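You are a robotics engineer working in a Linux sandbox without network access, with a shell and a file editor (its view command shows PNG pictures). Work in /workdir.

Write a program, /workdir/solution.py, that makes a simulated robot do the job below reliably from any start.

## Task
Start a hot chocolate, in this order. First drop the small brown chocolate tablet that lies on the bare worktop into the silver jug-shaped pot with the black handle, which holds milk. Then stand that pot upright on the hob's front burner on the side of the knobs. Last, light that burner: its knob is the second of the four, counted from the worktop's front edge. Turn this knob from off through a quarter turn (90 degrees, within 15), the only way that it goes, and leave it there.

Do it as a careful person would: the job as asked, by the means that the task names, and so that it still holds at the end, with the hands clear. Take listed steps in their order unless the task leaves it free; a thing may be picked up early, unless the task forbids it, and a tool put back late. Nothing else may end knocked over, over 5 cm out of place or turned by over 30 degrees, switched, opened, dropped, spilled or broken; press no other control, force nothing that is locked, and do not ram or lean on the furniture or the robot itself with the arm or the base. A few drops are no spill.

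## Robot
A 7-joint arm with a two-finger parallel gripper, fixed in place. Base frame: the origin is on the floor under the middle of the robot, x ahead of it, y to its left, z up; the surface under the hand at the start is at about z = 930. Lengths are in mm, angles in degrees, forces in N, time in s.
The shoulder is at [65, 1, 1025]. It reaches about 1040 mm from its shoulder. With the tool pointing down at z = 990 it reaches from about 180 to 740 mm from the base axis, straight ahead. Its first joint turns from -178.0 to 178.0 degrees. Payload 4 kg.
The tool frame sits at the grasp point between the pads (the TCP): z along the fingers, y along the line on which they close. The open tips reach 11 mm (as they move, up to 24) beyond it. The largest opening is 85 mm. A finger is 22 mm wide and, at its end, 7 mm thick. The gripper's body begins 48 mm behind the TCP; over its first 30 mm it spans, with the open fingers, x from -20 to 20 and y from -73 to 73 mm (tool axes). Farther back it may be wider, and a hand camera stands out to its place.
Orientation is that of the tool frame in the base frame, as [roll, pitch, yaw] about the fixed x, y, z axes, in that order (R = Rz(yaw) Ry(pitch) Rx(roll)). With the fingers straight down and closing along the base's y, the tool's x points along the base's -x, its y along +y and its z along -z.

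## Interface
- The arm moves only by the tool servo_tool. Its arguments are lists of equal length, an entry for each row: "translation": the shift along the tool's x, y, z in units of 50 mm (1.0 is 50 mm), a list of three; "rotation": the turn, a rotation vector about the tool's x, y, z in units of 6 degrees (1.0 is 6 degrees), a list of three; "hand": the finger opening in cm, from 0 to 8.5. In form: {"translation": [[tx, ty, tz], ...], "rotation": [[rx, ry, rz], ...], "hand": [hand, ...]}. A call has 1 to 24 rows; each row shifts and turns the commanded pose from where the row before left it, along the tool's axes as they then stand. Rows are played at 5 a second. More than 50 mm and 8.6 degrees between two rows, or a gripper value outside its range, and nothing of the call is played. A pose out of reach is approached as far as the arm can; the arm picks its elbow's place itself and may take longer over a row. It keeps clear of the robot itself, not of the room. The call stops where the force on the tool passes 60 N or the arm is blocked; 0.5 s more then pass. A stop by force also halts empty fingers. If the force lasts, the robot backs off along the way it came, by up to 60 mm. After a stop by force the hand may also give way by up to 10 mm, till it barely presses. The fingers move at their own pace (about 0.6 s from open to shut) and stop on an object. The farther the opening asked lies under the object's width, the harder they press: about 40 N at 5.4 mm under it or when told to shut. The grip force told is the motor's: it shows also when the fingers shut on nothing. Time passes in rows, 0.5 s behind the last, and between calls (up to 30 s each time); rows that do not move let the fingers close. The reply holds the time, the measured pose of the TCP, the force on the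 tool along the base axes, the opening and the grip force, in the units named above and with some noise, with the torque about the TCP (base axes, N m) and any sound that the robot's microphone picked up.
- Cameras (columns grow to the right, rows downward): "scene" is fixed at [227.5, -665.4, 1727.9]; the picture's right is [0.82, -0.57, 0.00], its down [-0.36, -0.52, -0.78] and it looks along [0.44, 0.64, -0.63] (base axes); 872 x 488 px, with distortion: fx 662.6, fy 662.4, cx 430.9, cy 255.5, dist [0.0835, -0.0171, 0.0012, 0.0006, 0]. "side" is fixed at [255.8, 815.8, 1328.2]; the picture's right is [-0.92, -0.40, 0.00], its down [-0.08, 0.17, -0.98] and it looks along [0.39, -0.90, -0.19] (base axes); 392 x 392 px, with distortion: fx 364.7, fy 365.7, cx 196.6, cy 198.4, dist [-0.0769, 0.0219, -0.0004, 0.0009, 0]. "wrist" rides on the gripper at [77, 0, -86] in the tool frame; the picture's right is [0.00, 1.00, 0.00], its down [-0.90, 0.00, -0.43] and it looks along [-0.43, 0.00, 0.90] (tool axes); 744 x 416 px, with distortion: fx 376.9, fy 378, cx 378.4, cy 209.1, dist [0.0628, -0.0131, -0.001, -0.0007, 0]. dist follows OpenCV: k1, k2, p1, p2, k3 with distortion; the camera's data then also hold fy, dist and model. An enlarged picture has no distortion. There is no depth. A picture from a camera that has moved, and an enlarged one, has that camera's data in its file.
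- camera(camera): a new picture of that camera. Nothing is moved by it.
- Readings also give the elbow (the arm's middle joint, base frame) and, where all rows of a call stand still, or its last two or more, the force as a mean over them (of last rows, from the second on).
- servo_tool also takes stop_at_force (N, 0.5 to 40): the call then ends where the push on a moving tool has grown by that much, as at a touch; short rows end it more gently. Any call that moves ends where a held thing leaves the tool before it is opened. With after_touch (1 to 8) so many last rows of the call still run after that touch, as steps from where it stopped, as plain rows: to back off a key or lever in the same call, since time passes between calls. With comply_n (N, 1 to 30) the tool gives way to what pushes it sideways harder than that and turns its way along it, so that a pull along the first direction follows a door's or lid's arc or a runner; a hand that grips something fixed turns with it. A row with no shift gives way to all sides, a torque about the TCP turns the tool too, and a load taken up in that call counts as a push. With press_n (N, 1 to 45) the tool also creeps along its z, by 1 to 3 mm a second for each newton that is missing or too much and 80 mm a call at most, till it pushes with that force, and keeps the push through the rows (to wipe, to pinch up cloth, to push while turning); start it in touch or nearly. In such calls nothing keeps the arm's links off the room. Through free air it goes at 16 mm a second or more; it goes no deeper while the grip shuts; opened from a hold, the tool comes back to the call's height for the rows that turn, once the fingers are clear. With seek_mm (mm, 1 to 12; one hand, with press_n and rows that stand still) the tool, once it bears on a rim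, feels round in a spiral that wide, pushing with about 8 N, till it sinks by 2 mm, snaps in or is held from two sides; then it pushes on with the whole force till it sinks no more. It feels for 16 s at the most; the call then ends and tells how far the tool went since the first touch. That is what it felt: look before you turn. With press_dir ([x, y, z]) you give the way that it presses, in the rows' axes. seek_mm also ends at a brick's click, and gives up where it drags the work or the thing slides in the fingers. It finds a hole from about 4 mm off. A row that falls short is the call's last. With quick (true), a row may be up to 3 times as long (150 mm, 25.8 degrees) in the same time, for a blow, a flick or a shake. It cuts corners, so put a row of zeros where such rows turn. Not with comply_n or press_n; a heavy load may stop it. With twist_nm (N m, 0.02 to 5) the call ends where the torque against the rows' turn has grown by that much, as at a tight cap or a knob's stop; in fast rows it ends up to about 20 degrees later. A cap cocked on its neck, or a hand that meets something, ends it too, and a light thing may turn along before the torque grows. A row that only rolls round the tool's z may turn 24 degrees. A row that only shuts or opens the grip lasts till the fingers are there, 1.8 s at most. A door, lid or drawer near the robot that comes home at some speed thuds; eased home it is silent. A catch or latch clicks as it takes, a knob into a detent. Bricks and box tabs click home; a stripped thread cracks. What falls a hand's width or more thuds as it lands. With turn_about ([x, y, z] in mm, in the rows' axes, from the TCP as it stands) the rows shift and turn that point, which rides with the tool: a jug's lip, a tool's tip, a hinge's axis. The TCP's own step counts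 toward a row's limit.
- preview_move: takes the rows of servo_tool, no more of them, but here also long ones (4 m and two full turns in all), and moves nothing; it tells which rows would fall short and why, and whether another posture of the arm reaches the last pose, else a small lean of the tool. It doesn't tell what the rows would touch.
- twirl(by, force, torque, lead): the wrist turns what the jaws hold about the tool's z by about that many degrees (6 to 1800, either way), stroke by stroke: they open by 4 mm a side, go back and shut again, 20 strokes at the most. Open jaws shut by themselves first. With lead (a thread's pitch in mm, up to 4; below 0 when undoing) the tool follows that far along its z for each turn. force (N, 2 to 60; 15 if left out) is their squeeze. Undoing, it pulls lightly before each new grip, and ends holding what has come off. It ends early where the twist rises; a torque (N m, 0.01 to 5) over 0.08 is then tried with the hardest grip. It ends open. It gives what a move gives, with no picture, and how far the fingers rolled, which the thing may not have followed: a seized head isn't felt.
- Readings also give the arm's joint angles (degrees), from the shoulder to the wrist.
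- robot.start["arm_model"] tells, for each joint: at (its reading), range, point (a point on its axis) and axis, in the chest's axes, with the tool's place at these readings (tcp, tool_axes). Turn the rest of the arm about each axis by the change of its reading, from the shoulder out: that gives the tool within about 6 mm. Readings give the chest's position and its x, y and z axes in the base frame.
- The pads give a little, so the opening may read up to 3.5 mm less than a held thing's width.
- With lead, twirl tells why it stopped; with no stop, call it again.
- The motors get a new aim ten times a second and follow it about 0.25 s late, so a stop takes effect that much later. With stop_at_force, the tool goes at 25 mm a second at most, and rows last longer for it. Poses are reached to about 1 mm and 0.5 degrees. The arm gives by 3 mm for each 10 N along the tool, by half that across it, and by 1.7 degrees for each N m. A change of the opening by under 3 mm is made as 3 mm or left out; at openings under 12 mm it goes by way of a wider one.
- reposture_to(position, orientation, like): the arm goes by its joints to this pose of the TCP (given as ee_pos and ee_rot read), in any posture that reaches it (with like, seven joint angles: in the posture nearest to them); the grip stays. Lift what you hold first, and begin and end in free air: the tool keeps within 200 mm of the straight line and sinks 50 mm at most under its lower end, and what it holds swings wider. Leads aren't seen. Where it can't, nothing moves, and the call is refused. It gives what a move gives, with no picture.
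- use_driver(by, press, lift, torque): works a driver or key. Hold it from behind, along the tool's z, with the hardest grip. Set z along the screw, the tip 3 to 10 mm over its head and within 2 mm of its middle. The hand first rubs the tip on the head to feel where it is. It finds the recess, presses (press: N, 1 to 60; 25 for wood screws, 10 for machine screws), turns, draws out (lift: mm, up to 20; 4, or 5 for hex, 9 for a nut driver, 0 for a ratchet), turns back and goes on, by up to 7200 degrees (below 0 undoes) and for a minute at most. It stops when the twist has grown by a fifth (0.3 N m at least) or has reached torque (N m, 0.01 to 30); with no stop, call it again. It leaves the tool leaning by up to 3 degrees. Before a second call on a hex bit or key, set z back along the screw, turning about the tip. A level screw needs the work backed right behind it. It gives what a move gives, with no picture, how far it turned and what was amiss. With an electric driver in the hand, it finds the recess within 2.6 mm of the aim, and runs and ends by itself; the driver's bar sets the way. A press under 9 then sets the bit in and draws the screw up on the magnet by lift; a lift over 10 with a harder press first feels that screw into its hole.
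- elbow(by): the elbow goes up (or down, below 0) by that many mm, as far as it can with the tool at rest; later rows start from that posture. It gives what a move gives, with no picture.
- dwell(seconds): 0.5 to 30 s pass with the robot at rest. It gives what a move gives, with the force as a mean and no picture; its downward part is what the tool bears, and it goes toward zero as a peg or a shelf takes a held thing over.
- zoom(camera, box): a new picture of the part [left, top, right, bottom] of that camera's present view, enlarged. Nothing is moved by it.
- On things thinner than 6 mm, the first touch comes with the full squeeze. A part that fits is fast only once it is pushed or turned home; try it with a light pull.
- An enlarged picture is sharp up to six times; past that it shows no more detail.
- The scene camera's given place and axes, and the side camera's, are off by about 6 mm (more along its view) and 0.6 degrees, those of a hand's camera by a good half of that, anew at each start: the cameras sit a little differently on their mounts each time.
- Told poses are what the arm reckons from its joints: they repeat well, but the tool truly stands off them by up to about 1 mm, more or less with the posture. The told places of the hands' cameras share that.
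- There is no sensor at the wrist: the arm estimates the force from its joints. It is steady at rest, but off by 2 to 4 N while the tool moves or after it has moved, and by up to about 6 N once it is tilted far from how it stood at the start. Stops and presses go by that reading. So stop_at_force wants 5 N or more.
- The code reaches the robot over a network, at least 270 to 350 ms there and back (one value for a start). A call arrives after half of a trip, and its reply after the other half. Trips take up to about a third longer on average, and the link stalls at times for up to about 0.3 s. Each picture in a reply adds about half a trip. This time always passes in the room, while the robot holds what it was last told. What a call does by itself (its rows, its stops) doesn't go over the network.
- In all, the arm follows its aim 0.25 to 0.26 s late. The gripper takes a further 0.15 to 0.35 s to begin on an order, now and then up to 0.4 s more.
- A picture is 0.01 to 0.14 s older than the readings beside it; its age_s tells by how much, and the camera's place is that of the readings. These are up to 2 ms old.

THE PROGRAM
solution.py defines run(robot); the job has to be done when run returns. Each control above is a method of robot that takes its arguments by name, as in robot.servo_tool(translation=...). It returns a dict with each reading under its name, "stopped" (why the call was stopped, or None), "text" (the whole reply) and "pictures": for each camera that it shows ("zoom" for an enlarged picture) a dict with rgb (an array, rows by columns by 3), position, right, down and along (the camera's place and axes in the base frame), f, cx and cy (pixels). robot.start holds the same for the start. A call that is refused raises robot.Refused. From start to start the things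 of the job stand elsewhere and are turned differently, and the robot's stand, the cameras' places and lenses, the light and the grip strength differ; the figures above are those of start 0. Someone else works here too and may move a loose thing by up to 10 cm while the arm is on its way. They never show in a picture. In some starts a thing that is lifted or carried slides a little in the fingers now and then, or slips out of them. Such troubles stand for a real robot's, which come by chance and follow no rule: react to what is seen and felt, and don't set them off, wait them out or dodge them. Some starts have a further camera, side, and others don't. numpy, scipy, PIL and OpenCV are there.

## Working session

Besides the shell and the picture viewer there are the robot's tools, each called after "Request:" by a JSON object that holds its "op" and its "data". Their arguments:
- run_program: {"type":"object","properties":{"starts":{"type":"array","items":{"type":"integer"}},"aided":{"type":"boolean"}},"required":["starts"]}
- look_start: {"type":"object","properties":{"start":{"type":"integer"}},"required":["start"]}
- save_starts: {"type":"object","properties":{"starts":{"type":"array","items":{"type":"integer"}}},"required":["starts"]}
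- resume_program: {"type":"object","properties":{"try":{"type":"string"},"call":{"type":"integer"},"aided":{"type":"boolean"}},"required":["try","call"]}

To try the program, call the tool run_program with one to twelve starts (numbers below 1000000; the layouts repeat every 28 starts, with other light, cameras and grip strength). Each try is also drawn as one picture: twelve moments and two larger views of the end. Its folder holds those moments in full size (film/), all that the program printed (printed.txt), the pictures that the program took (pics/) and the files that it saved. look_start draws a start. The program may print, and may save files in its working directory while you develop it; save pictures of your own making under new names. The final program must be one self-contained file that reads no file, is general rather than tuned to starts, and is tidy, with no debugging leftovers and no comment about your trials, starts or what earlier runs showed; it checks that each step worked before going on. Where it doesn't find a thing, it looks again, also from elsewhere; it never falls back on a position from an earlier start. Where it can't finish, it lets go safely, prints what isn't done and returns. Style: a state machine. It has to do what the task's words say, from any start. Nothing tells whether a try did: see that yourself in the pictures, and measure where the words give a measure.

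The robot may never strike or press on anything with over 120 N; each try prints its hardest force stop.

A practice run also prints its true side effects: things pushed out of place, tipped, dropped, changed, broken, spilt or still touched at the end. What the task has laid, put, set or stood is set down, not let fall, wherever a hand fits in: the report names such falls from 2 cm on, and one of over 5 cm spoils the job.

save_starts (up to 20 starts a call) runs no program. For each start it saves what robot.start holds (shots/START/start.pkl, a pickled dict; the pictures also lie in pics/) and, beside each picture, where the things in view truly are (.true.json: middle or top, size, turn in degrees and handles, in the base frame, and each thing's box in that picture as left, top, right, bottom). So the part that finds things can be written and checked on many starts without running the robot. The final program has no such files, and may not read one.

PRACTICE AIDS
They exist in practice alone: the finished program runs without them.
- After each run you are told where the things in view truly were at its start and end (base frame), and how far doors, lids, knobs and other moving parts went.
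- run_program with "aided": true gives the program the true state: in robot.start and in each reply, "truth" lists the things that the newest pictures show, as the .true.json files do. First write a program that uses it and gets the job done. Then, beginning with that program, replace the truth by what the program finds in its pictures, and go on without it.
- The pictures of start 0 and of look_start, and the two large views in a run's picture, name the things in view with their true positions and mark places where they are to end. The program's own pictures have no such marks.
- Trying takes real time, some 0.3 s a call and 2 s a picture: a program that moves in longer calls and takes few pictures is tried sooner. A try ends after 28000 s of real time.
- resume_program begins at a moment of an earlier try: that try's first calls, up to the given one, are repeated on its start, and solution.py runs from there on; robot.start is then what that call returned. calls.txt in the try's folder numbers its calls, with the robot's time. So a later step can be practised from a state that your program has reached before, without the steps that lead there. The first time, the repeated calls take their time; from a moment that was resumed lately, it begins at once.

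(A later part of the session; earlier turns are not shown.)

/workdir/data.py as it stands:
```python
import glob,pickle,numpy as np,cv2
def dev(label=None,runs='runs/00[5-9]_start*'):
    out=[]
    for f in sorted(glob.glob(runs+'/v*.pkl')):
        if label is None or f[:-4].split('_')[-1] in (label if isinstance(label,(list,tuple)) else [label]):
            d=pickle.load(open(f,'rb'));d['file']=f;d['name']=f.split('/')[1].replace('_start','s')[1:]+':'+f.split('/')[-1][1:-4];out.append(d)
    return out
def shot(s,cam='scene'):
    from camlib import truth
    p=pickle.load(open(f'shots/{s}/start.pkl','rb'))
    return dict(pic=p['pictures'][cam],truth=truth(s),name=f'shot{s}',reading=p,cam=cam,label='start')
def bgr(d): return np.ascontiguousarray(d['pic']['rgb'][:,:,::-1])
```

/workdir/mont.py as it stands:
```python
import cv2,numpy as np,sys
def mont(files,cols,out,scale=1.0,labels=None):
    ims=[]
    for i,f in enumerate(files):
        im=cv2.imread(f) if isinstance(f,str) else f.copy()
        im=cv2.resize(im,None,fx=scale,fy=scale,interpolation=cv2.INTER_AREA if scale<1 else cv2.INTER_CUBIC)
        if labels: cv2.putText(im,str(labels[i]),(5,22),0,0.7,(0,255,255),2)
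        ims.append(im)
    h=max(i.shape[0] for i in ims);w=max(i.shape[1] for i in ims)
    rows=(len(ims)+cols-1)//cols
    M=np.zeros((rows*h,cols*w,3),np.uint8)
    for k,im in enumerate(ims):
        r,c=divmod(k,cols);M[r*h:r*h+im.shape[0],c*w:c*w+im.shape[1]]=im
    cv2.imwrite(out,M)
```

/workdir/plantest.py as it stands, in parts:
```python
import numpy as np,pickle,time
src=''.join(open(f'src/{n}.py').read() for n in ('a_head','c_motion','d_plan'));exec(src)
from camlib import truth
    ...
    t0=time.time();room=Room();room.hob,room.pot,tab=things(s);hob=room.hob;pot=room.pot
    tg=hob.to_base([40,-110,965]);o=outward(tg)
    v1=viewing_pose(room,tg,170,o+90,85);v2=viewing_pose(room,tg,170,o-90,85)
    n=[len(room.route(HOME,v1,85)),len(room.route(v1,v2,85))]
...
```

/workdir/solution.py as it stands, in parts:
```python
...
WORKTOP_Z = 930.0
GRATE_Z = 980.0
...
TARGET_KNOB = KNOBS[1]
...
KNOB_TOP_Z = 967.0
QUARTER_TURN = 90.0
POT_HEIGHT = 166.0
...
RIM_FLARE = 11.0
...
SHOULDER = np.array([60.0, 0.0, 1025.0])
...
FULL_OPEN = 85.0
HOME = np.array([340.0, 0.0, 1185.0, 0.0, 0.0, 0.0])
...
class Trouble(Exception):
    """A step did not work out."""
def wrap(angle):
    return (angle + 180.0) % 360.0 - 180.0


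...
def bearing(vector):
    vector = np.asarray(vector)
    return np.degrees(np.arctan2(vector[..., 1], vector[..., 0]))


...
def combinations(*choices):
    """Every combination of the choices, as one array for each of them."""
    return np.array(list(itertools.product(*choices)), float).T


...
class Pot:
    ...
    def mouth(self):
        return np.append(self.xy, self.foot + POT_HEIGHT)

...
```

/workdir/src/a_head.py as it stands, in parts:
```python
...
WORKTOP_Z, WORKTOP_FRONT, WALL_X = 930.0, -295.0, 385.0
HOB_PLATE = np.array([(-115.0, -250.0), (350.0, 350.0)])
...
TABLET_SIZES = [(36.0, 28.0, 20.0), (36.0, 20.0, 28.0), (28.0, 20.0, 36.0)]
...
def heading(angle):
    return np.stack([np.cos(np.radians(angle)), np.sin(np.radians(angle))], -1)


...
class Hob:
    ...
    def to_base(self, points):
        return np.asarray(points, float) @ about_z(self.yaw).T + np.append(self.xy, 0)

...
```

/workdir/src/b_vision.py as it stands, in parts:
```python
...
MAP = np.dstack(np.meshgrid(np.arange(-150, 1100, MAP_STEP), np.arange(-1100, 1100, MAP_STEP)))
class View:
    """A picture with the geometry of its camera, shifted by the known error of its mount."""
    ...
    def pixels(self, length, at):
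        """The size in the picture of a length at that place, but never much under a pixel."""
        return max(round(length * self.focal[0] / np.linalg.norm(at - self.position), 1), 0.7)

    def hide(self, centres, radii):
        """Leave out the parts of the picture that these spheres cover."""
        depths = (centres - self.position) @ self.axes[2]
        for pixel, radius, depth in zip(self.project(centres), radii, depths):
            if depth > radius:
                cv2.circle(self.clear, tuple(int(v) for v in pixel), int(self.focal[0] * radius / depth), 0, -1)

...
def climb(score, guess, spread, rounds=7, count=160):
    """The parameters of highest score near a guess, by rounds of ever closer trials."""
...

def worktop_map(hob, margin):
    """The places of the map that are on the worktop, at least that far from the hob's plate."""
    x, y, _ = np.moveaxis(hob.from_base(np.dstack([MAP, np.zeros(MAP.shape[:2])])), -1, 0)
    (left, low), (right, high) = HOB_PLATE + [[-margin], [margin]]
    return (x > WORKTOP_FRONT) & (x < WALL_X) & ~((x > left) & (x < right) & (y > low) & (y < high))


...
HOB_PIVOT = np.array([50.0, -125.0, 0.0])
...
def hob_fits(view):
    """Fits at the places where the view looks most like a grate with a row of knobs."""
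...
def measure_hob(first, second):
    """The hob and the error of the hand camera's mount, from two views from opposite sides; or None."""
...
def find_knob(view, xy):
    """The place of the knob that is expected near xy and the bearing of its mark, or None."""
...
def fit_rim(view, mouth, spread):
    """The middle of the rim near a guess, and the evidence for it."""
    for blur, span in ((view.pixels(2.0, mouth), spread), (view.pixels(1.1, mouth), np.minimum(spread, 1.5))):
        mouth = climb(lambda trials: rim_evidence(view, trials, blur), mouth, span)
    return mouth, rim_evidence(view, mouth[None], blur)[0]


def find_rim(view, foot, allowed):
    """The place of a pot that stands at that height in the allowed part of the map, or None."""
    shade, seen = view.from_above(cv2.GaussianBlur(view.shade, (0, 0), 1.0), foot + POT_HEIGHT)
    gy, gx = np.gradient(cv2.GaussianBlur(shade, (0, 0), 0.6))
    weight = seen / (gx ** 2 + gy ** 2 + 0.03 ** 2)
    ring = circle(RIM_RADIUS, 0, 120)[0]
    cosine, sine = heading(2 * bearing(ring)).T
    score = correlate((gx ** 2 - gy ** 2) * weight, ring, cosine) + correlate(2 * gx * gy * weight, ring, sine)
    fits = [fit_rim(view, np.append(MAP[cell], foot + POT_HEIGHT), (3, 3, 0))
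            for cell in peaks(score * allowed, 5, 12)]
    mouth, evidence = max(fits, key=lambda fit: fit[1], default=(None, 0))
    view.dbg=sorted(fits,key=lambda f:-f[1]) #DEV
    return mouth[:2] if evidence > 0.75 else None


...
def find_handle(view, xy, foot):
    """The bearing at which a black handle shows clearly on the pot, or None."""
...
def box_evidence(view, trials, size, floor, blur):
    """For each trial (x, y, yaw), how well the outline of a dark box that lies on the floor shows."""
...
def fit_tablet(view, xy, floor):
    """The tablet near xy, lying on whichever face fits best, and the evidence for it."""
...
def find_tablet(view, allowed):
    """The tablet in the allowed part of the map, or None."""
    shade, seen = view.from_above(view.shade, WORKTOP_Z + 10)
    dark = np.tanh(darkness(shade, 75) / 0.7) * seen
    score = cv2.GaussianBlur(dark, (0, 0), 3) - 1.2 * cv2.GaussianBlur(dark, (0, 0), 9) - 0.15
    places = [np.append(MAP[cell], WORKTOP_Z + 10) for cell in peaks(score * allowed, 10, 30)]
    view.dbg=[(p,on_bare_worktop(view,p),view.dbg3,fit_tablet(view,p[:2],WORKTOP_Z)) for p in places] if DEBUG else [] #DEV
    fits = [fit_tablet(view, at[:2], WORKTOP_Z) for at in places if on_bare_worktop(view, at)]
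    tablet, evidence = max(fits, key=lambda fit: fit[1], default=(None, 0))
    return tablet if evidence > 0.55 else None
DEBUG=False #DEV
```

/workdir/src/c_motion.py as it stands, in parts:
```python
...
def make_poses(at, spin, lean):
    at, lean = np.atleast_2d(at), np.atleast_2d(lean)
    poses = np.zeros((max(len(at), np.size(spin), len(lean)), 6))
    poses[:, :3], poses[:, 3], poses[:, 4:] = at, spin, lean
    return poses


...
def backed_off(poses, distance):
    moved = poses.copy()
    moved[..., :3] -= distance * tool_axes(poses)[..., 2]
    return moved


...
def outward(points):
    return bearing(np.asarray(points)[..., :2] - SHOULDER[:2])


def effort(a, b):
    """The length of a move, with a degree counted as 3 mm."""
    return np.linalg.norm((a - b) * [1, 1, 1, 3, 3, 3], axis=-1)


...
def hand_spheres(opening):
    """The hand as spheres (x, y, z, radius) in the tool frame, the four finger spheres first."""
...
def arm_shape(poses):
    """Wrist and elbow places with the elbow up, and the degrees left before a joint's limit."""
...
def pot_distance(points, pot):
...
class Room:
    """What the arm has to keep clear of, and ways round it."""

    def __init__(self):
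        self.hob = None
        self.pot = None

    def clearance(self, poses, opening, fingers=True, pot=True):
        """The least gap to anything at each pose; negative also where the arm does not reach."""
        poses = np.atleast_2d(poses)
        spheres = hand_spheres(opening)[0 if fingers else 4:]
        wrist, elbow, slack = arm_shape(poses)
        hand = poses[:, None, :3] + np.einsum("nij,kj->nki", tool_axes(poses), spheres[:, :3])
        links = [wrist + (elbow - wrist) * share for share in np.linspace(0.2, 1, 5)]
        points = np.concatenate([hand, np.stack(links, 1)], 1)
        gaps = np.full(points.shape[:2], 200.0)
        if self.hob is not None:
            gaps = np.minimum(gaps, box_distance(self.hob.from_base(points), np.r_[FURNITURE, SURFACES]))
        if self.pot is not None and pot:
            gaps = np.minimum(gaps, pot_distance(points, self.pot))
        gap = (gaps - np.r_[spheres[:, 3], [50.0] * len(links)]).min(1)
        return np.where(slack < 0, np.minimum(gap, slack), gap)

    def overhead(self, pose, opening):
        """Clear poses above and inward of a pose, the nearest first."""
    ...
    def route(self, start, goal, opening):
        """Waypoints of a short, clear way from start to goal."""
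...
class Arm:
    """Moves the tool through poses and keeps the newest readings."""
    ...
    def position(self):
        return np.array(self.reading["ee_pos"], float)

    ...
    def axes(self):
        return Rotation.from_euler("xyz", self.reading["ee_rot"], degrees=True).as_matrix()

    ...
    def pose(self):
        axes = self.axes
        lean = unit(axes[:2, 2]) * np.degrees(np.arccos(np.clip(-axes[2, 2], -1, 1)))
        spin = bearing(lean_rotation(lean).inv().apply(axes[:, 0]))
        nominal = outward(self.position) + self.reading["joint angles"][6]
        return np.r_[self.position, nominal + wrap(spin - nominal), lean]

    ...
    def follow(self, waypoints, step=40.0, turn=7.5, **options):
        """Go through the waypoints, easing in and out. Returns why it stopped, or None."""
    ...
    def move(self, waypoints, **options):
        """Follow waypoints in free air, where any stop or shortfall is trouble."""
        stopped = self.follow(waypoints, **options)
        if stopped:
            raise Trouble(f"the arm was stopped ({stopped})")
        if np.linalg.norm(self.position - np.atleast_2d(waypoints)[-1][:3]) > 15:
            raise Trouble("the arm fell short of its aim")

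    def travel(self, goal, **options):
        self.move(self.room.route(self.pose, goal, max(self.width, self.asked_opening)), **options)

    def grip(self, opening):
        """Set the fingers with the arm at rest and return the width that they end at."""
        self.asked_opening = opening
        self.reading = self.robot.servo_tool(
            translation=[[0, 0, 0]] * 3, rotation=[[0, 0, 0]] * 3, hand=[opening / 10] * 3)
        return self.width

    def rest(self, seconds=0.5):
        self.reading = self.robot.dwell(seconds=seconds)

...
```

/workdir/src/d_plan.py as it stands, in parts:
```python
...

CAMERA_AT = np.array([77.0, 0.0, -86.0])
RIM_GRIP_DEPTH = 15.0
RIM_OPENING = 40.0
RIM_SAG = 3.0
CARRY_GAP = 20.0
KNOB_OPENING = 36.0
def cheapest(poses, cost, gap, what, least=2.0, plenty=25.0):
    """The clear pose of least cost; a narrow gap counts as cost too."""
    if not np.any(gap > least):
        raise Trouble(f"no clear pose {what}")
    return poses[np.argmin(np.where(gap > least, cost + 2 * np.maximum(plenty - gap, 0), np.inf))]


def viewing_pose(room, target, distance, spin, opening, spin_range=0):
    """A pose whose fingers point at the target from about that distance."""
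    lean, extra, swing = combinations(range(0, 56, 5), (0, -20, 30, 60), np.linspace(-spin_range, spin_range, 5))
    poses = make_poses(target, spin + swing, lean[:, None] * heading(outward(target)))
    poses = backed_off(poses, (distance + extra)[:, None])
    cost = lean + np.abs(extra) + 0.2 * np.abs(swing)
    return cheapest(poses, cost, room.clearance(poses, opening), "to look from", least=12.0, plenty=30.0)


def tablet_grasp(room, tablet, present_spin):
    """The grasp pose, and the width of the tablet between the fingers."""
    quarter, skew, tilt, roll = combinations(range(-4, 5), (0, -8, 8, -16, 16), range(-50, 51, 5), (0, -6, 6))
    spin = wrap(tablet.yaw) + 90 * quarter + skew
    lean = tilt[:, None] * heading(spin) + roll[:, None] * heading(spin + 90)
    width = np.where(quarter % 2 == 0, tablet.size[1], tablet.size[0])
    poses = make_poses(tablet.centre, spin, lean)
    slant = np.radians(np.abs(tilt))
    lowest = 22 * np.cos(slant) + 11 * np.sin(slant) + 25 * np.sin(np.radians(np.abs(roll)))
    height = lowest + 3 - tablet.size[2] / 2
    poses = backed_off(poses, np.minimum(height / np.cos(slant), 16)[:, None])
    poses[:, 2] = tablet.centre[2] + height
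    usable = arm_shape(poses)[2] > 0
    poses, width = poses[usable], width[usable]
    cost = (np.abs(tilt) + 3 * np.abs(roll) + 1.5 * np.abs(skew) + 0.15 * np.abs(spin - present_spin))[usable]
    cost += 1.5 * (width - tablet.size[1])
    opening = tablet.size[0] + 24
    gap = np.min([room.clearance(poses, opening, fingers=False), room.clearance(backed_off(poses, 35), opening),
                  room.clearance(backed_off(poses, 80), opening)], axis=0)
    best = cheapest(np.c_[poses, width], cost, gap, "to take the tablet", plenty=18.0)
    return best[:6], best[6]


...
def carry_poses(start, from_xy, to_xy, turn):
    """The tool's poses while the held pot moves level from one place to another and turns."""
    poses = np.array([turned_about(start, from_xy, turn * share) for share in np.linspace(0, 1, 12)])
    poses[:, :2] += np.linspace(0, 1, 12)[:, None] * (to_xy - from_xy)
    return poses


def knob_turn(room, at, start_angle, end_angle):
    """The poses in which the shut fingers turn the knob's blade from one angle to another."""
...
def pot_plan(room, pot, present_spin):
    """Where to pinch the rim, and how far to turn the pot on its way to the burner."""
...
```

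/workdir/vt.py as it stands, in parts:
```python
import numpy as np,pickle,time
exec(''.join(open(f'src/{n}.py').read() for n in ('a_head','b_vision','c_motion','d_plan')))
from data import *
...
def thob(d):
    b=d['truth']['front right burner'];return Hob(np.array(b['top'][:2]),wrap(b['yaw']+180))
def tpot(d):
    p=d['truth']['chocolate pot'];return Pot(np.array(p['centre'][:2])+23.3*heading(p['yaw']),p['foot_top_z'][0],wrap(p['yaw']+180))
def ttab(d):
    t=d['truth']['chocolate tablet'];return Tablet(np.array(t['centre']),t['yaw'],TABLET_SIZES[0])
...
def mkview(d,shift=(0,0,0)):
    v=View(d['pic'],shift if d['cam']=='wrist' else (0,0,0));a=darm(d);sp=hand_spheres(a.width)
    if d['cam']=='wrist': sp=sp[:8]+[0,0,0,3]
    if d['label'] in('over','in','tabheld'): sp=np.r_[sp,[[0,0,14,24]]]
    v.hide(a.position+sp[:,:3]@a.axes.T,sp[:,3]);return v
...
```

```bash
cd /workdir && cat > t15.py <<'E'
from vt import *
E=pickle.load(open('shift.pkl','rb'))
def inpot(view,xy,foot):
    starts=np.r_[[xy],xy+22*heading(np.arange(0,360,60))];floor=foot+4;best=0
    wide,fine=view.pixels(2.5,np.append(xy,floor)),view.pixels(1,np.append(xy,floor));size=TABLET_SIZES[0]
    def score(T,b): return box_evidence(view,T,size,floor,b)*(np.linalg.norm(T[:,:2]-xy,axis=1)<36)
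    b=climb(lambda T:score(T,wide),np.append(xy,0),(15,15,70),6,1500);b=climb(lambda T:score(T,fine),b,(1.5,1.5,5))
    return b,score(b[None],fine)[0]
for d in dev(['dropped','potview']):
    v=mkview(d,E[d['name'].split(':')[0]]);T=tpot(d);t=ttab(d);b,q=inpot(v,T.xy,T.foot);print(d['name'],round(q,2),(b[:2]-t.centre[:2]).round() if d['label']=='dropped' else '',end=' | ')
print()
r=Room()
for lean in (45,50,55,60):
  for z in (1185,1220):
    p=make_poses([340,0,z],0,[lean,0]);print(lean,z,arm_shape(p))
er=[]
for s in range(0,40,2):
    d=shot(s);v=mkview(d);h=thob(d);tp=np.r_[h.to_base(HOB_PIVOT),h.yaw];f=max(hob_fits(v),key=lambda f:f[4])
    w=mkview(d);w.position=w.position+tp[:3]-f[:3];t=ttab(d);T=tpot(d)
    a=fit_tablet(w,t.centre[:2],930)[0].centre[:2]-t.centre[:2];p=fit_rim(w,T.mouth,(6,6,0))[0][:2]-T.xy;er.append([np.linalg.norm(a),np.linalg.norm(p)])
print(np.array(er).T)
E
python t15.py
```

```text
05s1:04_potview 0.4  | 05s3:04_potview 0.45  | 05s3:10_dropped 0.76 [-4.  2.] | 05s6:04_potview 0.4  | 05s6:10_dropped 0.77 [-3.  1.] | 05s7:04_potview 0.42  | 05s7:10_dropped 0.38 [-3.  3.] | 06s1:04_potview 0.35  | 06s10:04_potview 0.44  | 06s10:10_dropped 0.78 [-2.  1.] | 06s11:04_potview 0.48  | 06s2:04_potview 0.39  | 06s2:10_dropped 0.76 [-0.  2.] | 06s4:04_potview 0.39  | 06s4:10_dropped 0.76 [1. 2.] | 06s5:04_potview 0.45  | 06s5:10_dropped 0.79 [-4. -0.] | 06s8:04_potview 0.44  | 06s8:10_dropped 0.4 [-16.  10.] | 06s9:04_potview 0.4  | 
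45 1185 (array([[ 121.2,    0. , 1403.8]]), array([[-190.7,    0. , 1363.2]]), array([18.9]))
45 1220 (array([[ 121.2,    0. , 1438.8]]), array([[-185.1,    0. , 1367.3]]), array([25.5]))
50 1185 (array([[ 102.9,    0. , 1383.9]]), array([[-209.6,    0. , 1348.4]]), array([14.7]))
50 1220 (array([[ 102.9,    0. , 1418.9]]), array([[-204.5,    0. , 1352.5]]), array([21.3]))
55 1185 (array([[  86.5,    0. , 1362.5]]), array([[-226.7,    0. , 1333.3]]), array([10.4]))
55 1220 (array([[  86.5,    0. , 1397.5]]), array([[-222.2,    0. , 1337.4]]), array([16.9]))
60 1185 (array([[  72. ,    0. , 1339.8]]), array([[-241.8,    0. , 1318.5]]), array([6.1]))
60 1220 (array([[  72. ,    0. , 1374.8]]), array([[-238.1,    0. , 1322.3]]), array([12.5]))
[[ 6.8  5.2  8.6 16.6  8.1  5.2  3.1  9.  15.5  4.3  2.   4.8  9.4 16.6 11.   9.5  8.7  8.4  4.4  3.5]
 [ 4.6  4.2  2.5 14.3 15.8  4.7  5.4  6.8 12.2  6.   5.4  5.1  6.4 14.2 16.5  4.8  2.5  7.2  4.2  5.3]]
```

```bash
cd /workdir && python - <<'E'
s=open('src/b_vision.py').read()
s=s.replace("return tablet if evidence > 0.55 else None","view.dbg4=evidence #DEV\n    return tablet if evidence > 0.72 else None")
s=s.replace("return mouth[:2] if evidence > 0.75 else None","return mouth[:2] if evidence > 0.85 else None")
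s=s.replace('''DEBUG=False #DEV
''','''

def tablet_in_pot(view, pot):
    """Whether the tablet shows at the bottom of the pot."""
    floor = pot.foot + 4

    def evidence(trials, blur):
        inside = np.linalg.norm(trials[:, :2] - pot.xy, axis=1) < 38
        return inside * box_evidence(view, trials, TABLET_SIZES[0], floor, view.pixels(blur, np.append(pot.xy, floor)))

    best = climb(lambda trials: evidence(trials, 2.5), np.append(pot.xy, 0), (15, 15, 70), 6, 1500)
    best = climb(lambda trials: evidence(trials, 1.0), best, (1.5, 1.5, 5))
    view.dbg5=evidence(best[None], 1.0)[0] #DEV
    return evidence(best[None], 1.0)[0] > 0.6
DEBUG=False #DEV
''')
s=s.replace('''def worktop_map(''','''def map_around(xy, radius):
    return np.linalg.norm(MAP - xy[:2], axis=-1) < radius


def worktop_map(''')
s=s.replace('''def worktop_map(hob, margin):
    """The places of the map that are on the worktop, at least that far from the hob's plate."""''','''def worktop_map(hob):
    """The places of the map that are on the worktop, off the hob and within reach."""''')
s=s.replace('''    (left, low), (right, high) = HOB_PLATE + [[-margin], [margin]]
    return (x > WORKTOP_FRONT) & (x < WALL_X) & ~((x > left) & (x < right) & (y > low) & (y < high))''','''    (left, low), (right, high) = HOB_PLATE
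    on_hob = (x > left) & (x < right) & (y > low) & (y < high)
    return (x > WORKTOP_FRONT) & (x < WALL_X) & ~on_hob & map_around(SHOULDER, 1000)''')
open('src/b_vision.py','w').write(s)

s=open('src/c_motion.py').read()
s=s.replace('''    """What the arm has to keep clear of, and ways round it."""''','''    """What the arm has to keep clear of, and ways round it. A pot not yet found may be anywhere."""''')
s=s.replace('''        if self.pot is not None and pot:
            gaps = np.minimum(gaps, pot_distance(points, self.pot))
''','''        if self.pot is None:
            gaps = np.minimum(gaps, points[..., 2] - WORKTOP_Z - POT_HEIGHT)
        elif pot:
            gaps = np.minimum(gaps, pot_distance(points, self.pot))
''')
open('src/c_motion.py','w').write(s)

s=open('src/d_plan.py').read()
s=s.replace('''CAMERA_AT = np.array([77.0, 0.0, -86.0])
RIM_GRIP_DEPTH = 15.0''','''RIM_GRIP_DEPTH = 20.0''').replace("CARRY_GAP = 20.0","CARRY_GAP = 36.0")
a=s.index("def viewing_pose");b=s.index("def tablet_grasp")
s=s[:a]+'''def viewing_pose(room, target, distance, spin, opening, spin_range=0, aside=0):
    """A pose whose fingers point at the target from about that distance, or pass it by aside."""
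    lean, extra, swing = combinations(range(0, 56, 5), (0, -20, 30, 60), np.linspace(-spin_range, spin_range, 5))
    poses = make_poses(target, spin + swing, lean[:, None] * heading(outward(target)))
    poses[:, :2] -= aside * heading(spin + swing)
    poses = backed_off(poses, (distance + extra)[:, None])
    cost = lean + np.abs(extra) + 0.2 * np.abs(swing)
    return cheapest(poses, cost, room.clearance(poses, opening), "to look from", least=12.0, plenty=30.0)


def survey_poses(bearings):
    """Poses near the robot and high up, from which the hand camera overlooks the worktop."""
    return [make_poses(np.append(radius * heading(way), 1220), way, lean * heading(way))[0]
            for way in bearings for radius, lean in ((450, 42), (400, 18))]


'''+s[b:]
open('src/d_plan.py','w').write(s)
E
cat > src/e_job.py <<'E'


# ---------------------------------------------------------------- the job

STEPS = ("dropping the tablet into the pot", "standing the pot on the burner", "lighting the burner")
MAX_VISITS = 10
MAX_TROUBLES = 10
TABLET_STANDOFF, RIM_STANDOFF, KNOB_STANDOFF = 50.0, 75.0, 50.0
EMPTY_WIDTH = 1.0


class HotChocolate:
    """The state machine. Each state is a method that returns the next state, or None at the end."""

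    def __init__(self, robot):
        self.robot = robot
        self.room = Room()
        self.arm = Arm(robot, self.room)
        self.mount_error = np.zeros(3)
        self.lookouts = {}
        self.visits = Counter()
        self.steps_done = 0
        self.pot = None
        self.tablet = None
        self.held = None
        self.released_in_pot = False

    def run(self):
        state, troubles = self.unfold, 0
        while state is not None and troubles <= MAX_TROUBLES and self.visits[state] < MAX_VISITS:
            self.visits[state] += 1
            try:
                self.log('>', state.__name__) #DEV
                state = state()
            except (Trouble, self.robot.Refused) as trouble:
                print(f"{state.__name__}: {trouble}")
                troubles += 1
                state = self.recover
        self.finish()

    # ------------------------------------------------ looking

    def look(self, camera="wrist"):
        """A new picture, with the hand and a held tablet left out of it."""
        picture = self.robot.camera(camera=camera)["pictures"][camera]
        self.keep(picture, camera) #DEV
        spheres = hand_spheres(self.arm.width)
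        if camera == "wrist":
            view, spheres = View(picture, self.mount_error), spheres[:8] + [0, 0, 0, 3]
        else:
            view = View(picture)
        if self.held == "tablet":
            spheres = np.vstack([spheres, (0, 0, 16, 24)])
        view.hide(self.arm.position + spheres[:, :3] @ self.arm.axes.T, spheres[:, 3])
        self.view = view #DEV
        return view

    def search(self, name, finder, last_seen=None):
        """Look for a thing from one lookout after another; a search that misled goes on where it left off."""
        if name not in self.lookouts:
            ahead = 0 if self.room.hob is None else self.room.hob.yaw - 10
            above = [] if last_seen is None else [(last_seen, -70), (last_seen, 70)]
            self.lookouts[name] = ["scene"] + above + survey_poses(ahead + np.array([0, -45, 45])) + ["scene"]
        while self.lookouts[name]:
            lookout = self.lookouts[name].pop(0)
            if isinstance(lookout, tuple):
                target, swing = lookout
                lookout = viewing_pose(self.room, target, 170, outward(target) + swing, self.arm.width, 60)
            if not isinstance(lookout, str):
                self.arm.travel(lookout)
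            found = finder(self.look(lookout if isinstance(lookout, str) else "wrist"))
            if found is not None:
                return found
        del self.lookouts[name]
        return None

    def sight_pot(self, view):
        """Bring the pot's place up to date from a close view. Returns how far it was off, or None if unseen."""
        xy = find_rim(view, self.pot.foot, map_around(self.pot.xy, 130))
        self.log('  rim', None if xy is None else xy.round(1), [round(f[1], 2) for f in view.dbg[:1]]) #DEV
        if xy is None:
            self.room.pot = None
            return None
        offset = np.linalg.norm(xy - self.pot.xy)
        self.room.pot = self.pot = Pot(xy, self.pot.foot, self.pot.handle)
        self.lookouts.pop("pot", None)
        return offset

    def inspect_pot(self):
        """Look into the pot until its rim and handle are seen. Returns the view, or None if the pot is not there."""
        spins = outward(self.pot.xy) + np.array([-110, -70, -25, 25, 70, 110])
        costs = np.abs(np.abs(wrap(spins - self.pot.handle)) - 75) + 0.2 * np.abs(spins - self.arm.pose[3])
        for spin in spins[np.argsort(costs)]:
            self.arm.travel(viewing_pose(self.room, self.pot.mouth, 90, spin, self.arm.width, 20, aside=25))
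            view = self.look()
            if self.sight_pot(view) is None:
                return None
            handle = find_handle(view, self.pot.xy, self.pot.foot)
            self.log('  handle', np.round(view.dbg2, 1)) #DEV
            if handle is not None:
                self.pot.handle = handle
            if handle is not None or self.pot.foot == GRATE_Z:
                return view
        raise Trouble("the pot's handle cannot be seen")

    def search_tablet(self):
        allowed = worktop_map(self.room.hob) & ~map_around(self.pot.xy, 65)
        last_seen = None if self.tablet is None else self.tablet.centre
        return self.search("tablet", lambda view: find_tablet(view, allowed), last_seen)

    # ------------------------------------------------ states: taking stock

    def unfold(self):
        self.arm.asked_opening = FULL_OPEN
        self.arm.unfold()
        return self.locate_hob

    def locate_hob(self):
        """Find the hob, then measure it from two opposite sides, which also shows the hand camera's error."""
        self.room.hob = None
        hob = self.room.hob = self.search("hob", find_hob)
        if hob is None:
            raise Trouble("the hob cannot be seen")
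        self.log('  hob', hob, self.view.dbg) #DEV
        target = hob.to_base(HOB_PIVOT + [0, 0, KNOB_TOP_Z])
        views = []
        for swing in (90, -90):
            self.arm.travel(viewing_pose(self.room, target, 185, outward(target) + swing, FULL_OPEN))
            views.append(self.look())
        measured = measure_hob(*views)
        self.log('  hob', measured, views[0].dbg[0][:, 4]) #DEV
        if measured is None:
            return self.locate_hob
        self.room.hob, self.mount_error = measured
        return self.locate_pot

    def locate_pot(self):
        hob = self.room.hob
        places = [(WORKTOP_Z, worktop_map(hob))]
        if self.steps_done >= 1:
            places.append((GRATE_Z, map_around(hob.xy, 130)))

        def finder(view):
            for foot, allowed in places:
                xy = find_rim(view, foot, allowed)
                if xy is not None:
                    handle = find_handle(view, xy, foot)
                    return Pot(xy, foot, bearing(xy - view.position[:2]) if handle is None else handle)
            return None

        self.room.pot = None
        pot = self.search("pot", finder, None if self.pot is None else self.pot.mouth)
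        if pot is None:
            raise Trouble("the pot cannot be seen standing anywhere")
        self.pot = pot
        self.log('  pot', pot) #DEV
        if self.held == "tablet":
            return self.reach_over_pot
        if self.steps_done == 0 and self.released_in_pot:
            return self.check_tablet
        if self.inspect_pot() is None:
            return self.locate_pot
        return self.locate_tablet if self.steps_done == 0 else self.check_pot

    # ------------------------------------------------ states: the tablet

    def locate_tablet(self):
        tablet = self.search_tablet()
        if tablet is None:
            raise Trouble("the tablet cannot be seen on the worktop")
        self.tablet = tablet
        self.log('  tablet', tablet) #DEV
        return self.take_tablet

    def take_tablet(self):
        """Look again from just above the tablet, and take it once it lies where it was expected."""
        arm = self.arm
        planned, width = tablet_grasp(self.room, self.tablet, arm.pose[3])
        arm.asked_opening = width + 26
        arm.travel(backed_off(planned, TABLET_STANDOFF))
        seen = find_tablet(self.look(), worktop_map(self.room.hob) & map_around(self.tablet.centre, 130))
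        self.log('  tablet', seen, round(self.view.dbg4, 2)) #DEV
        if seen is None:
            return self.locate_tablet
        self.tablet = seen
        self.lookouts.pop("tablet", None)
        grasp, seen_width = tablet_grasp(self.room, seen, planned[3])
        if effort(grasp, planned) > 12 or seen_width != width:
            return self.take_tablet
        stopped = arm.follow([backed_off(grasp, 30), grasp], step=12, stop_at_force=12)
        if stopped and np.linalg.norm(arm.position - grasp[:3]) > 5:
            raise Trouble("the fingers met something on their way to the tablet")
        if abs(arm.grip(0) - width) > 5:
            raise Trouble("the fingers did not close on the tablet")
        self.held = "tablet"
        arm.move([grasp + [0, 0, 25, 0, 0, 0]], step=15)
        return self.reach_over_pot

    def reach_over_pot(self):
        self.arm.travel(viewing_pose(self.room, self.pot.mouth, 70, self.arm.pose[3], self.arm.width, 60))
        offset = self.sight_pot(self.look())
        if offset is None:
            return self.locate_pot
        return self.reach_over_pot if offset > 12 else self.drop_tablet

    def drop_tablet(self):
        arm = self.arm
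        above = arm.pose
        inside = make_poses(self.pot.mouth - [0, 0, 10], above[3], above[4:] / 2)[0]
        arm.move([backed_off(inside, 45), inside], step=15, stop_at_force=12)
        if arm.width < 12:
            raise Trouble("the tablet is no longer in the fingers")
        arm.grip(arm.width + 10)
        self.held, self.released_in_pot = None, True
        arm.move([backed_off(inside, 70)], step=25)
        return self.check_tablet

    def check_tablet(self):
        """The tablet is in if it shows in the pot, or if it was let go there and lies nowhere else."""
        view = self.inspect_pot()
        if view is None:
            return self.locate_pot
        if not tablet_in_pot(view, self.pot):
            self.log('  not seen in pot', round(view.dbg5, 2)) #DEV
            tablet = self.search_tablet()
            if tablet is not None:
                self.tablet, self.released_in_pot = tablet, False
                return self.take_tablet
            if not self.released_in_pot:
                raise Trouble("the tablet is neither in the pot nor on the worktop")
        self.log('  in pot', round(view.dbg5, 2)) #DEV
        self.steps_done = 1
        return self.take_pot

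    # ------------------------------------------------ states: the pot

    def take_pot(self):
        """Pinch the pot's wall just under the rim, after a last look from above that place."""
        arm = self.arm
        grasp, self.pot_turn = pot_plan(self.room, self.pot, arm.pose[3])
        arm.asked_opening = RIM_OPENING
        arm.travel(backed_off(grasp, RIM_STANDOFF))
        planned_xy = self.pot.xy
        offset = self.sight_pot(self.look())
        if offset is None or offset > 10:
            return self.locate_pot
        grasp[:2] += self.pot.xy - planned_xy
        if arm.follow([backed_off(grasp, 50), grasp], step=15, stop_at_force=12):
            raise Trouble("the fingers met something on their way to the rim")
        if not EMPTY_WIDTH < arm.grip(0) < 14:
            raise Trouble("the fingers did not close on the pot's wall")
        self.held, self.pot_grasp = "pot", grasp
        return self.carry_pot

    def carry_pot(self):
        arm, pot, burner = self.arm, self.pot, self.room.hob.xy
        lifted = self.pot_grasp + [0, 0, GRATE_Z + CARRY_GAP - pot.foot, 0, 0, 0]
        lifted[4:] *= 1 + RIM_SAG / RIM_FLARE
        self.pot_origin = lifted
        arm.move([lifted], step=15)
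        self.log('  lifted') #DEV
        arm.move(carry_poses(lifted, pot.xy, burner, self.pot_turn), step=22, turn=5)
        if arm.width < EMPTY_WIDTH:
            raise Trouble("the pot is no longer in the fingers")
        return self.stand_pot

    def stand_pot(self):
        self.set_down(CARRY_GAP + 12)
        self.room.pot = self.pot = Pot(self.room.hob.xy, GRATE_Z, self.pot.handle + self.pot_turn)
        self.let_go()
        return self.locate_pot if self.sight_pot(self.look()) is None else self.check_pot

    def check_pot(self):
        on_burner = self.pot.foot == GRATE_Z and np.linalg.norm(self.pot.xy - self.room.hob.xy) < 12
        self.steps_done = 2 if on_burner else 1
        return self.turn_knob if on_burner else self.take_pot

    # ------------------------------------------------ states: the knob

    def turn_knob(self):
        """Read the knob's mark from just above it, and turn it on to the quarter turn if it is not there."""
        arm, hob = self.arm, self.room.hob
        xy = hob.to_base((*TARGET_KNOB, 0))[:2]
        arm.asked_opening = KNOB_OPENING
        if np.linalg.norm(arm.position[:2] - xy) > 30:
            arm.travel(backed_off(knob_turn(self.room, xy, 0, QUARTER_TURN)[0], KNOB_STANDOFF))
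        found = find_knob(self.look(), xy)
        self.log('  knob', found, xy, self.view.dbg) #DEV
        if found is None:
            self.rise()
            raise Trouble("the knob cannot be made out")
        angle = wrap(found[1] - hob.yaw)
        if abs(angle - QUARTER_TURN) < 6:
            self.steps_done = 3
            return None
        poses = knob_turn(self.room, (xy + found[0]) / 2, angle, QUARTER_TURN)
        arm.move([backed_off(poses[0], KNOB_STANDOFF)])
        stopped = arm.follow([backed_off(poses[0], 30), poses[0]], step=12, stop_at_force=10)
        if stopped and np.linalg.norm(arm.position - poses[0, :3]) > 4:
            raise Trouble("the fingers met something on their way to the knob")
        if not 4 < arm.grip(0) < 16:
            raise Trouble("the fingers did not close on the knob's blade")
        self.log('  gripped') #DEV
        arm.move(poses[1:], turn=5)
        self.log('  turned') #DEV
        self.let_go()
        return self.turn_knob

    # ------------------------------------------------ letting go, and getting out of trouble

    def set_down(self, depth):
        """Lower what is held until it is borne, which two touches at the same height confirm."""
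        arm = self.arm
        lowest = arm.pose - [0, 0, depth, 0, 0, 0]
        touched = np.inf
        while touched - arm.position[2] > 3:
            touched = arm.position[2]
            if not arm.follow([lowest], step=4, stop_at_force=9):
                raise Trouble("nothing bears what is held")
            self.log('  touch') #DEV
        arm.follow([arm.pose - [0, 0, 1.5, 0, 0, 0]])

    def let_go(self):
        """Open the fingers and draw them back along their own length."""
        arm = self.arm
        arm.grip(min(max(arm.asked_opening, arm.width + 28), FULL_OPEN))
        held, self.held = self.held, None
        clear = backed_off(arm.pose, 62 if held == "pot" else KNOB_STANDOFF)
        arm.move([clear], step=15)

    def rise(self):
        clear = self.room.overhead(self.arm.pose, self.arm.width)
        self.arm.travel(clear[0] if len(clear) else HOME)

    def put_back(self):
        """Set down whatever is still in the fingers; the pot goes back to where it was taken."""
        arm = self.arm
        arm.rest()
        if self.held == "pot" and arm.width > EMPTY_WIDTH:
            if np.linalg.norm(arm.position[:2] - self.pot_origin[:2]) > 10:
                arm.follow([np.r_[arm.position[:2], self.pot_origin[2], arm.pose[3:]], self.pot_origin], step=15, turn=4)
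            self.set_down(arm.position[2] - self.pot_grasp[2] + 12)
        elif self.held == "tablet" and arm.width > 12:
            self.set_down(arm.position[2] - WORKTOP_Z)
        self.let_go()

    def recover(self):
        """Get the hand free and take up the job again at the first step that is not done."""
        self.arm.rest()
        if self.held == "tablet" and self.arm.width > 12:
            self.arm.follow([backed_off(self.arm.pose, 20)], step=15)
            return self.locate_pot
        lost = self.held
        if self.held or self.room.clearance(self.arm.pose, self.arm.width)[0] < 15:
            self.put_back()
        if self.visits[self.locate_hob] == 0:
            return self.unfold
        if self.visits[self.locate_pot] == 0:
            return self.locate_hob
        if self.steps_done == 2:
            return self.turn_knob
        return self.check_tablet if lost == "tablet" else self.locate_pot

    def finish(self):
        """Leave the hand empty and clear of everything, and tell what is not done."""
        try:
            if self.held or self.arm.asked_opening == 0:
                self.put_back()
            self.rise()
        except (Trouble, self.robot.Refused) as trouble:
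            print(f"finish: {trouble}")
            if self.arm.asked_opening == 0:
                self.arm.grip(min(self.arm.width + 28, FULL_OPEN))
        print("Not done: " + "; ".join(STEPS[self.steps_done:]) if self.steps_done < len(STEPS) else "Done.")

    def log(self, *a): #DEV
        l = self.arm.reading #DEV
        heard = [x for x in l['text'].split('\n') if x.startswith('heard')] #DEV
        with open('log.txt', 'a') as f: print(*a, '| t', l['t'], self.arm.pose.round(1).tolist(), 'F', l['force'], 'w', l['grip_width'], l.get('stopped') or '', *heard, file=f) #DEV

    def keep(self, picture, camera): #DEV
        import pickle #DEV
        self.kept = getattr(self, 'kept', 0) + 1 #DEV
        with open(f'w{self.kept:02d}.pkl', 'wb') as f: pickle.dump(dict(pic=picture, cam=camera, held=self.held, shift=self.mount_error, reading={k: v for k, v in self.arm.reading.items() if k not in ('pictures', 'truth', 'arm_model')}), f) #DEV


def run(robot):
    HotChocolate(robot).run()
E
cat > build.py <<'E'
import sys,re
s=''.join(open(f'src/{n}.py').read() for n in ('a_head','b_vision','c_motion','d_plan','e_job'))
if 'final' in sys.argv:
    s=''.join(l for l in s.splitlines(True) if not l.rstrip().endswith('#DEV'));s=re.sub(r'\n{4,}','\n\n\n',s)
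open('solution.py','w').write(s);compile(s,'solution.py','exec');print(len(s.splitlines()),'lines')
E
python build.py; python - <<'E'
import sys;sys.path.insert(0,'/workdir')
from solution import *
r=Room()
for p in survey_poses([0,-55,45]): print(p.round(),r.clearance(p,85),arm_shape(p[None])[1].round(),len(r.route(HOME,p,85)))
E
sed -i 's/170,o+90,85)/185,o+90,85)/; s/170,o-90,85)/185,o-90,85)/; s/\[40,-110,965\]/[50,-125,967]/' plantest.py; python plantest.py | cut -c1-190 | awk 'NR%4==1'; python -m pyflakes solution.py 2>&1 | head
```

```text
1235 lines
[ 450.    0. 1220.    0.   42.    0.] [110.5548414] [[ -71.    0. 1425.]] 1
[ 400.    0. 1220.    0.   18.    0.] [108.89154787] [[  -2.    0. 1441.]] 1
[ 258. -369. 1220.  -55.   24.  -34.] [110.5548414] [[  23.   93. 1434.]] 1
[ 229. -328. 1220.  -55.   10.  -15.] [108.89154787] [[  47.   29. 1445.]] 1
[ 318.  318. 1220.   45.   30.   30.] [110.5548414] [[ 1.000e+00 -9.100e+01  1.432e+03]] 1
[ 283.  283. 1220.   45.   13.   13.] [108.89154787] [[  36.  -33. 1444.]] 1
0 v [97. 20.  2.] [-83.  20.   2.] tab [957. -16.  38. -11.] 36.0 skew 0 [39.] pot [66. 10. -4.] 42 h 105 knob [978.   0.   9.   0.] 26.0 [1, 1, 2, 3, 1] 0.6
4 v [97. 20.  2.] [-83.  20.   2.] tab [956. -78.   1.  -5.] 28.0 skew 0 [47.] pot [-112.   10.   -4.] 41 h 16 knob [977.   0.   3.   0.] 29.0 [1, 1, 2, 2, 1] 0.8
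8 v [97. 20.  2.] [-83.  20.   2.] tab [956.  21.   5.   2.] 28.0 skew 0 [47.] pot [-39.   7.   9.] -33 h 155 knob [978.   0.   9.   0.] 26.0 [1, 1, 1, 2, 1] 0.4
12 v [93. 20.  1.] [-87.  20.   1.] tab [956. -55.  -3.   4.] 28.0 skew 0 [47.] pot [-113.   10.   -4.] 38 h 64 knob [977.   0.   3.  -0.] 29.0 [1, 1, 2, 3, 1] 0.8
16 v [102.  20.   4.] [-78.  20.   4.] tab [955.  38.   0.   0.] 28.0 skew 0 [46.] pot [68. 10. -4.] 46 h 61 knob [977.   0.   3.   0.] 29.0 [1, 1, 2, 2, 1] 1.1
20 v [98. 20.  3.] [-82.  20.   3.] tab [957.  -5.  40.  -3.] 28.0 skew 0 [39.] pot [  5.   1. -11.] 106 h 0 knob [976.   0.   0.   0.] 30.0 [1, 1, 2, 3, 1] 0.6
24 v [102.  20.   4.] [-78.  20.   4.] tab [956.  -3.  50.  -3.] 36.0 skew 0 [23.] pot [71. 10. -4.] 43 h 90 knob [977.   0.   3.   0.] 29.0 [1, 1, 1, 3, 1] 0.6
python3.13: No module named pyflakes
```

```bash
cd /workdir && ls && wc -l src/*.py solution.py && cat src/a_head.py
```

```text
build.py
camerr.pkl
camlib.py
data.py
dbg.py
lib0.py
mont.py
pics
plantest.py
rt.py
runs
shift.pkl
shots
solution.py
src
start0
summ.py
t1.py
t10.py
t11.py
t12.py
t13.py
t14.py
t15.py
t2.py
t3.py
t4.py
t5.py
t6.py
t7.py
t8.py
t9.py
v
vt.py
   121 src/a_head.py
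    75 src/aided_job.py
   358 src/b_vision.py
   256 src/c_motion.py
   112 src/d_plan.py
   388 src/e_job.py
  1235 solution.py
  2545 total
"""Start a hot chocolate: tablet into the pot, pot onto the burner, knob a quarter turn.

Lengths are in mm and angles in degrees. A tool pose is the vector
[x, y, z, spin, lean_x, lean_y]: spin is the bearing of the hand camera and lean is the
way the fingers slant from straight down. The hob's frame has its origin under the target
burner, x toward the wall and y away from the knobs.
"""
import heapq
import itertools
from collections import Counter
from dataclasses import dataclass

import cv2
import numpy as np
from scipy.ndimage import map_coordinates
from scipy.spatial.transform import Rotation

# The worktop and the hob, in the hob's frame.
WORKTOP_Z, WORKTOP_FRONT, WALL_X = 930.0, -295.0, 385.0
HOB_PLATE = np.array([(-115.0, -250.0), (350.0, 350.0)])
BURNERS = [(0, 0), (230, 0), (0, 230), (230, 230)]
GRATE_Z, GRATE_HALF, GRATE_FRAME_Z, GRATE_ARM_Z, ROD_RADIUS = 980.0, 104.0, 962.4, 972.2, 4.6
KNOBS = [(-35, -190), (65, -190), (165, -190), (265, -190)]
TARGET_KNOB = KNOBS[1]
KNOB_RADIUS, KNOB_EDGE_Z, KNOB_DISC_Z, KNOB_TOP_Z, KNOB_MARK = 20.8, 945.3, 950.0, 967.0, (6.5, 17.5)
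QUARTER_TURN = 90.0

# The loose things; the pot's outlines are lists of (radius, height).
POT_HEIGHT, RIM_RADIUS, RIM_FLARE, HANDLE_RADIUS = 162.5, 53.6, 11.0, 6.5
POT_PROFILE = np.array([(54, 0), (63, 35), (60, 75), (46.5, 120), (55, POT_HEIGHT)])
POT_HANDLE = np.array([(60, 141), (75, 139.5), (89, 137), (99, 124), (104.5, 104),
                       (106, 85), (103.5, 66), (93, 54), (76, 50)])
TABLET_SIZES = [(36.0, 28.0, 20.0), (36.0, 20.0, 28.0), (28.0, 20.0, 36.0)]
TABLET_ROUNDING = 2.5

# Fixed furniture as boxes (low corner, high corner) in the hob's frame.
FURNITURE = np.array([
    [(-45, -2000, 1510), (500, 2000, 2400)],     # wall cabinets
    [(-75, -2000, 1570), (500, 2000, 2400)],     # their door knobs
    [(112, -1400, 1160), (500, -462, 1240)],     # dish rack
    [(WALL_X, -2000, 0), (900, 2000, 2400)],     # wall
    [(222, -1200, 0), (500, -675, 1160)],        # soap dispenser and tap
    [(140, 120, 0), (320, 340, 1110)],           # pan on the rear burner
], float)
SURFACES = np.array([
    [(WORKTOP_FRONT, -2000, 0), (500, 2000, WORKTOP_Z)],
    [(-108, -108, 0), (338, 338, GRATE_Z)],
    [(-55, -210, 0), (285, -170, KNOB_TOP_Z)],
], float)

# The arm.
SHOULDER = np.array([60.0, 0.0, 1025.0])
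UPPER_ARM, FOREARM, WRIST_TO_TCP = 421.0, 314.5, 309.5
SHUT_TIP = 24.0
FULL_OPEN = 85.0
HOME = np.array([340.0, 0.0, 1185.0, 0.0, 0.0, 0.0])
HOME_JOINTS = [0, -5, 0, 85, 0, 100, 0]


class Trouble(Exception):
    """A step did not work out."""


def wrap(angle):
    return (angle + 180.0) % 360.0 - 180.0


def heading(angle):
    return np.stack([np.cos(np.radians(angle)), np.sin(np.radians(angle))], -1)


def bearing(vector):
    vector = np.asarray(vector)
    return np.degrees(np.arctan2(vector[..., 1], vector[..., 0]))


def unit(vectors):
    return vectors / np.maximum(np.linalg.norm(vectors, axis=-1, keepdims=True), 1e-9)


def about_z(angle):
    c, s = heading(angle)
    return np.array([[c, -s, 0], [s, c, 0], [0, 0, 1]])


def combinations(*choices):
    """Every combination of the choices, as one array for each of them."""
    return np.array(list(itertools.product(*choices)), float).T


@dataclass
class Hob:
    xy: np.ndarray
    yaw: float

    def to_base(self, points):
        return np.asarray(points, float) @ about_z(self.yaw).T + np.append(self.xy, 0)

    def from_base(self, points):
        return (np.asarray(points, float) - np.append(self.xy, 0)) @ about_z(self.yaw)


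@dataclass
class Pot:
    xy: np.ndarray
    foot: float
    handle: float

    @property
    def mouth(self):
        return np.append(self.xy, self.foot + POT_HEIGHT)

    def handle_points(self):
        return np.c_[self.xy + POT_HANDLE[:, :1] * heading(self.handle), self.foot + POT_HANDLE[:, 1]]


@dataclass
class Tablet:
    centre: np.ndarray
    yaw: float
    size: tuple
```

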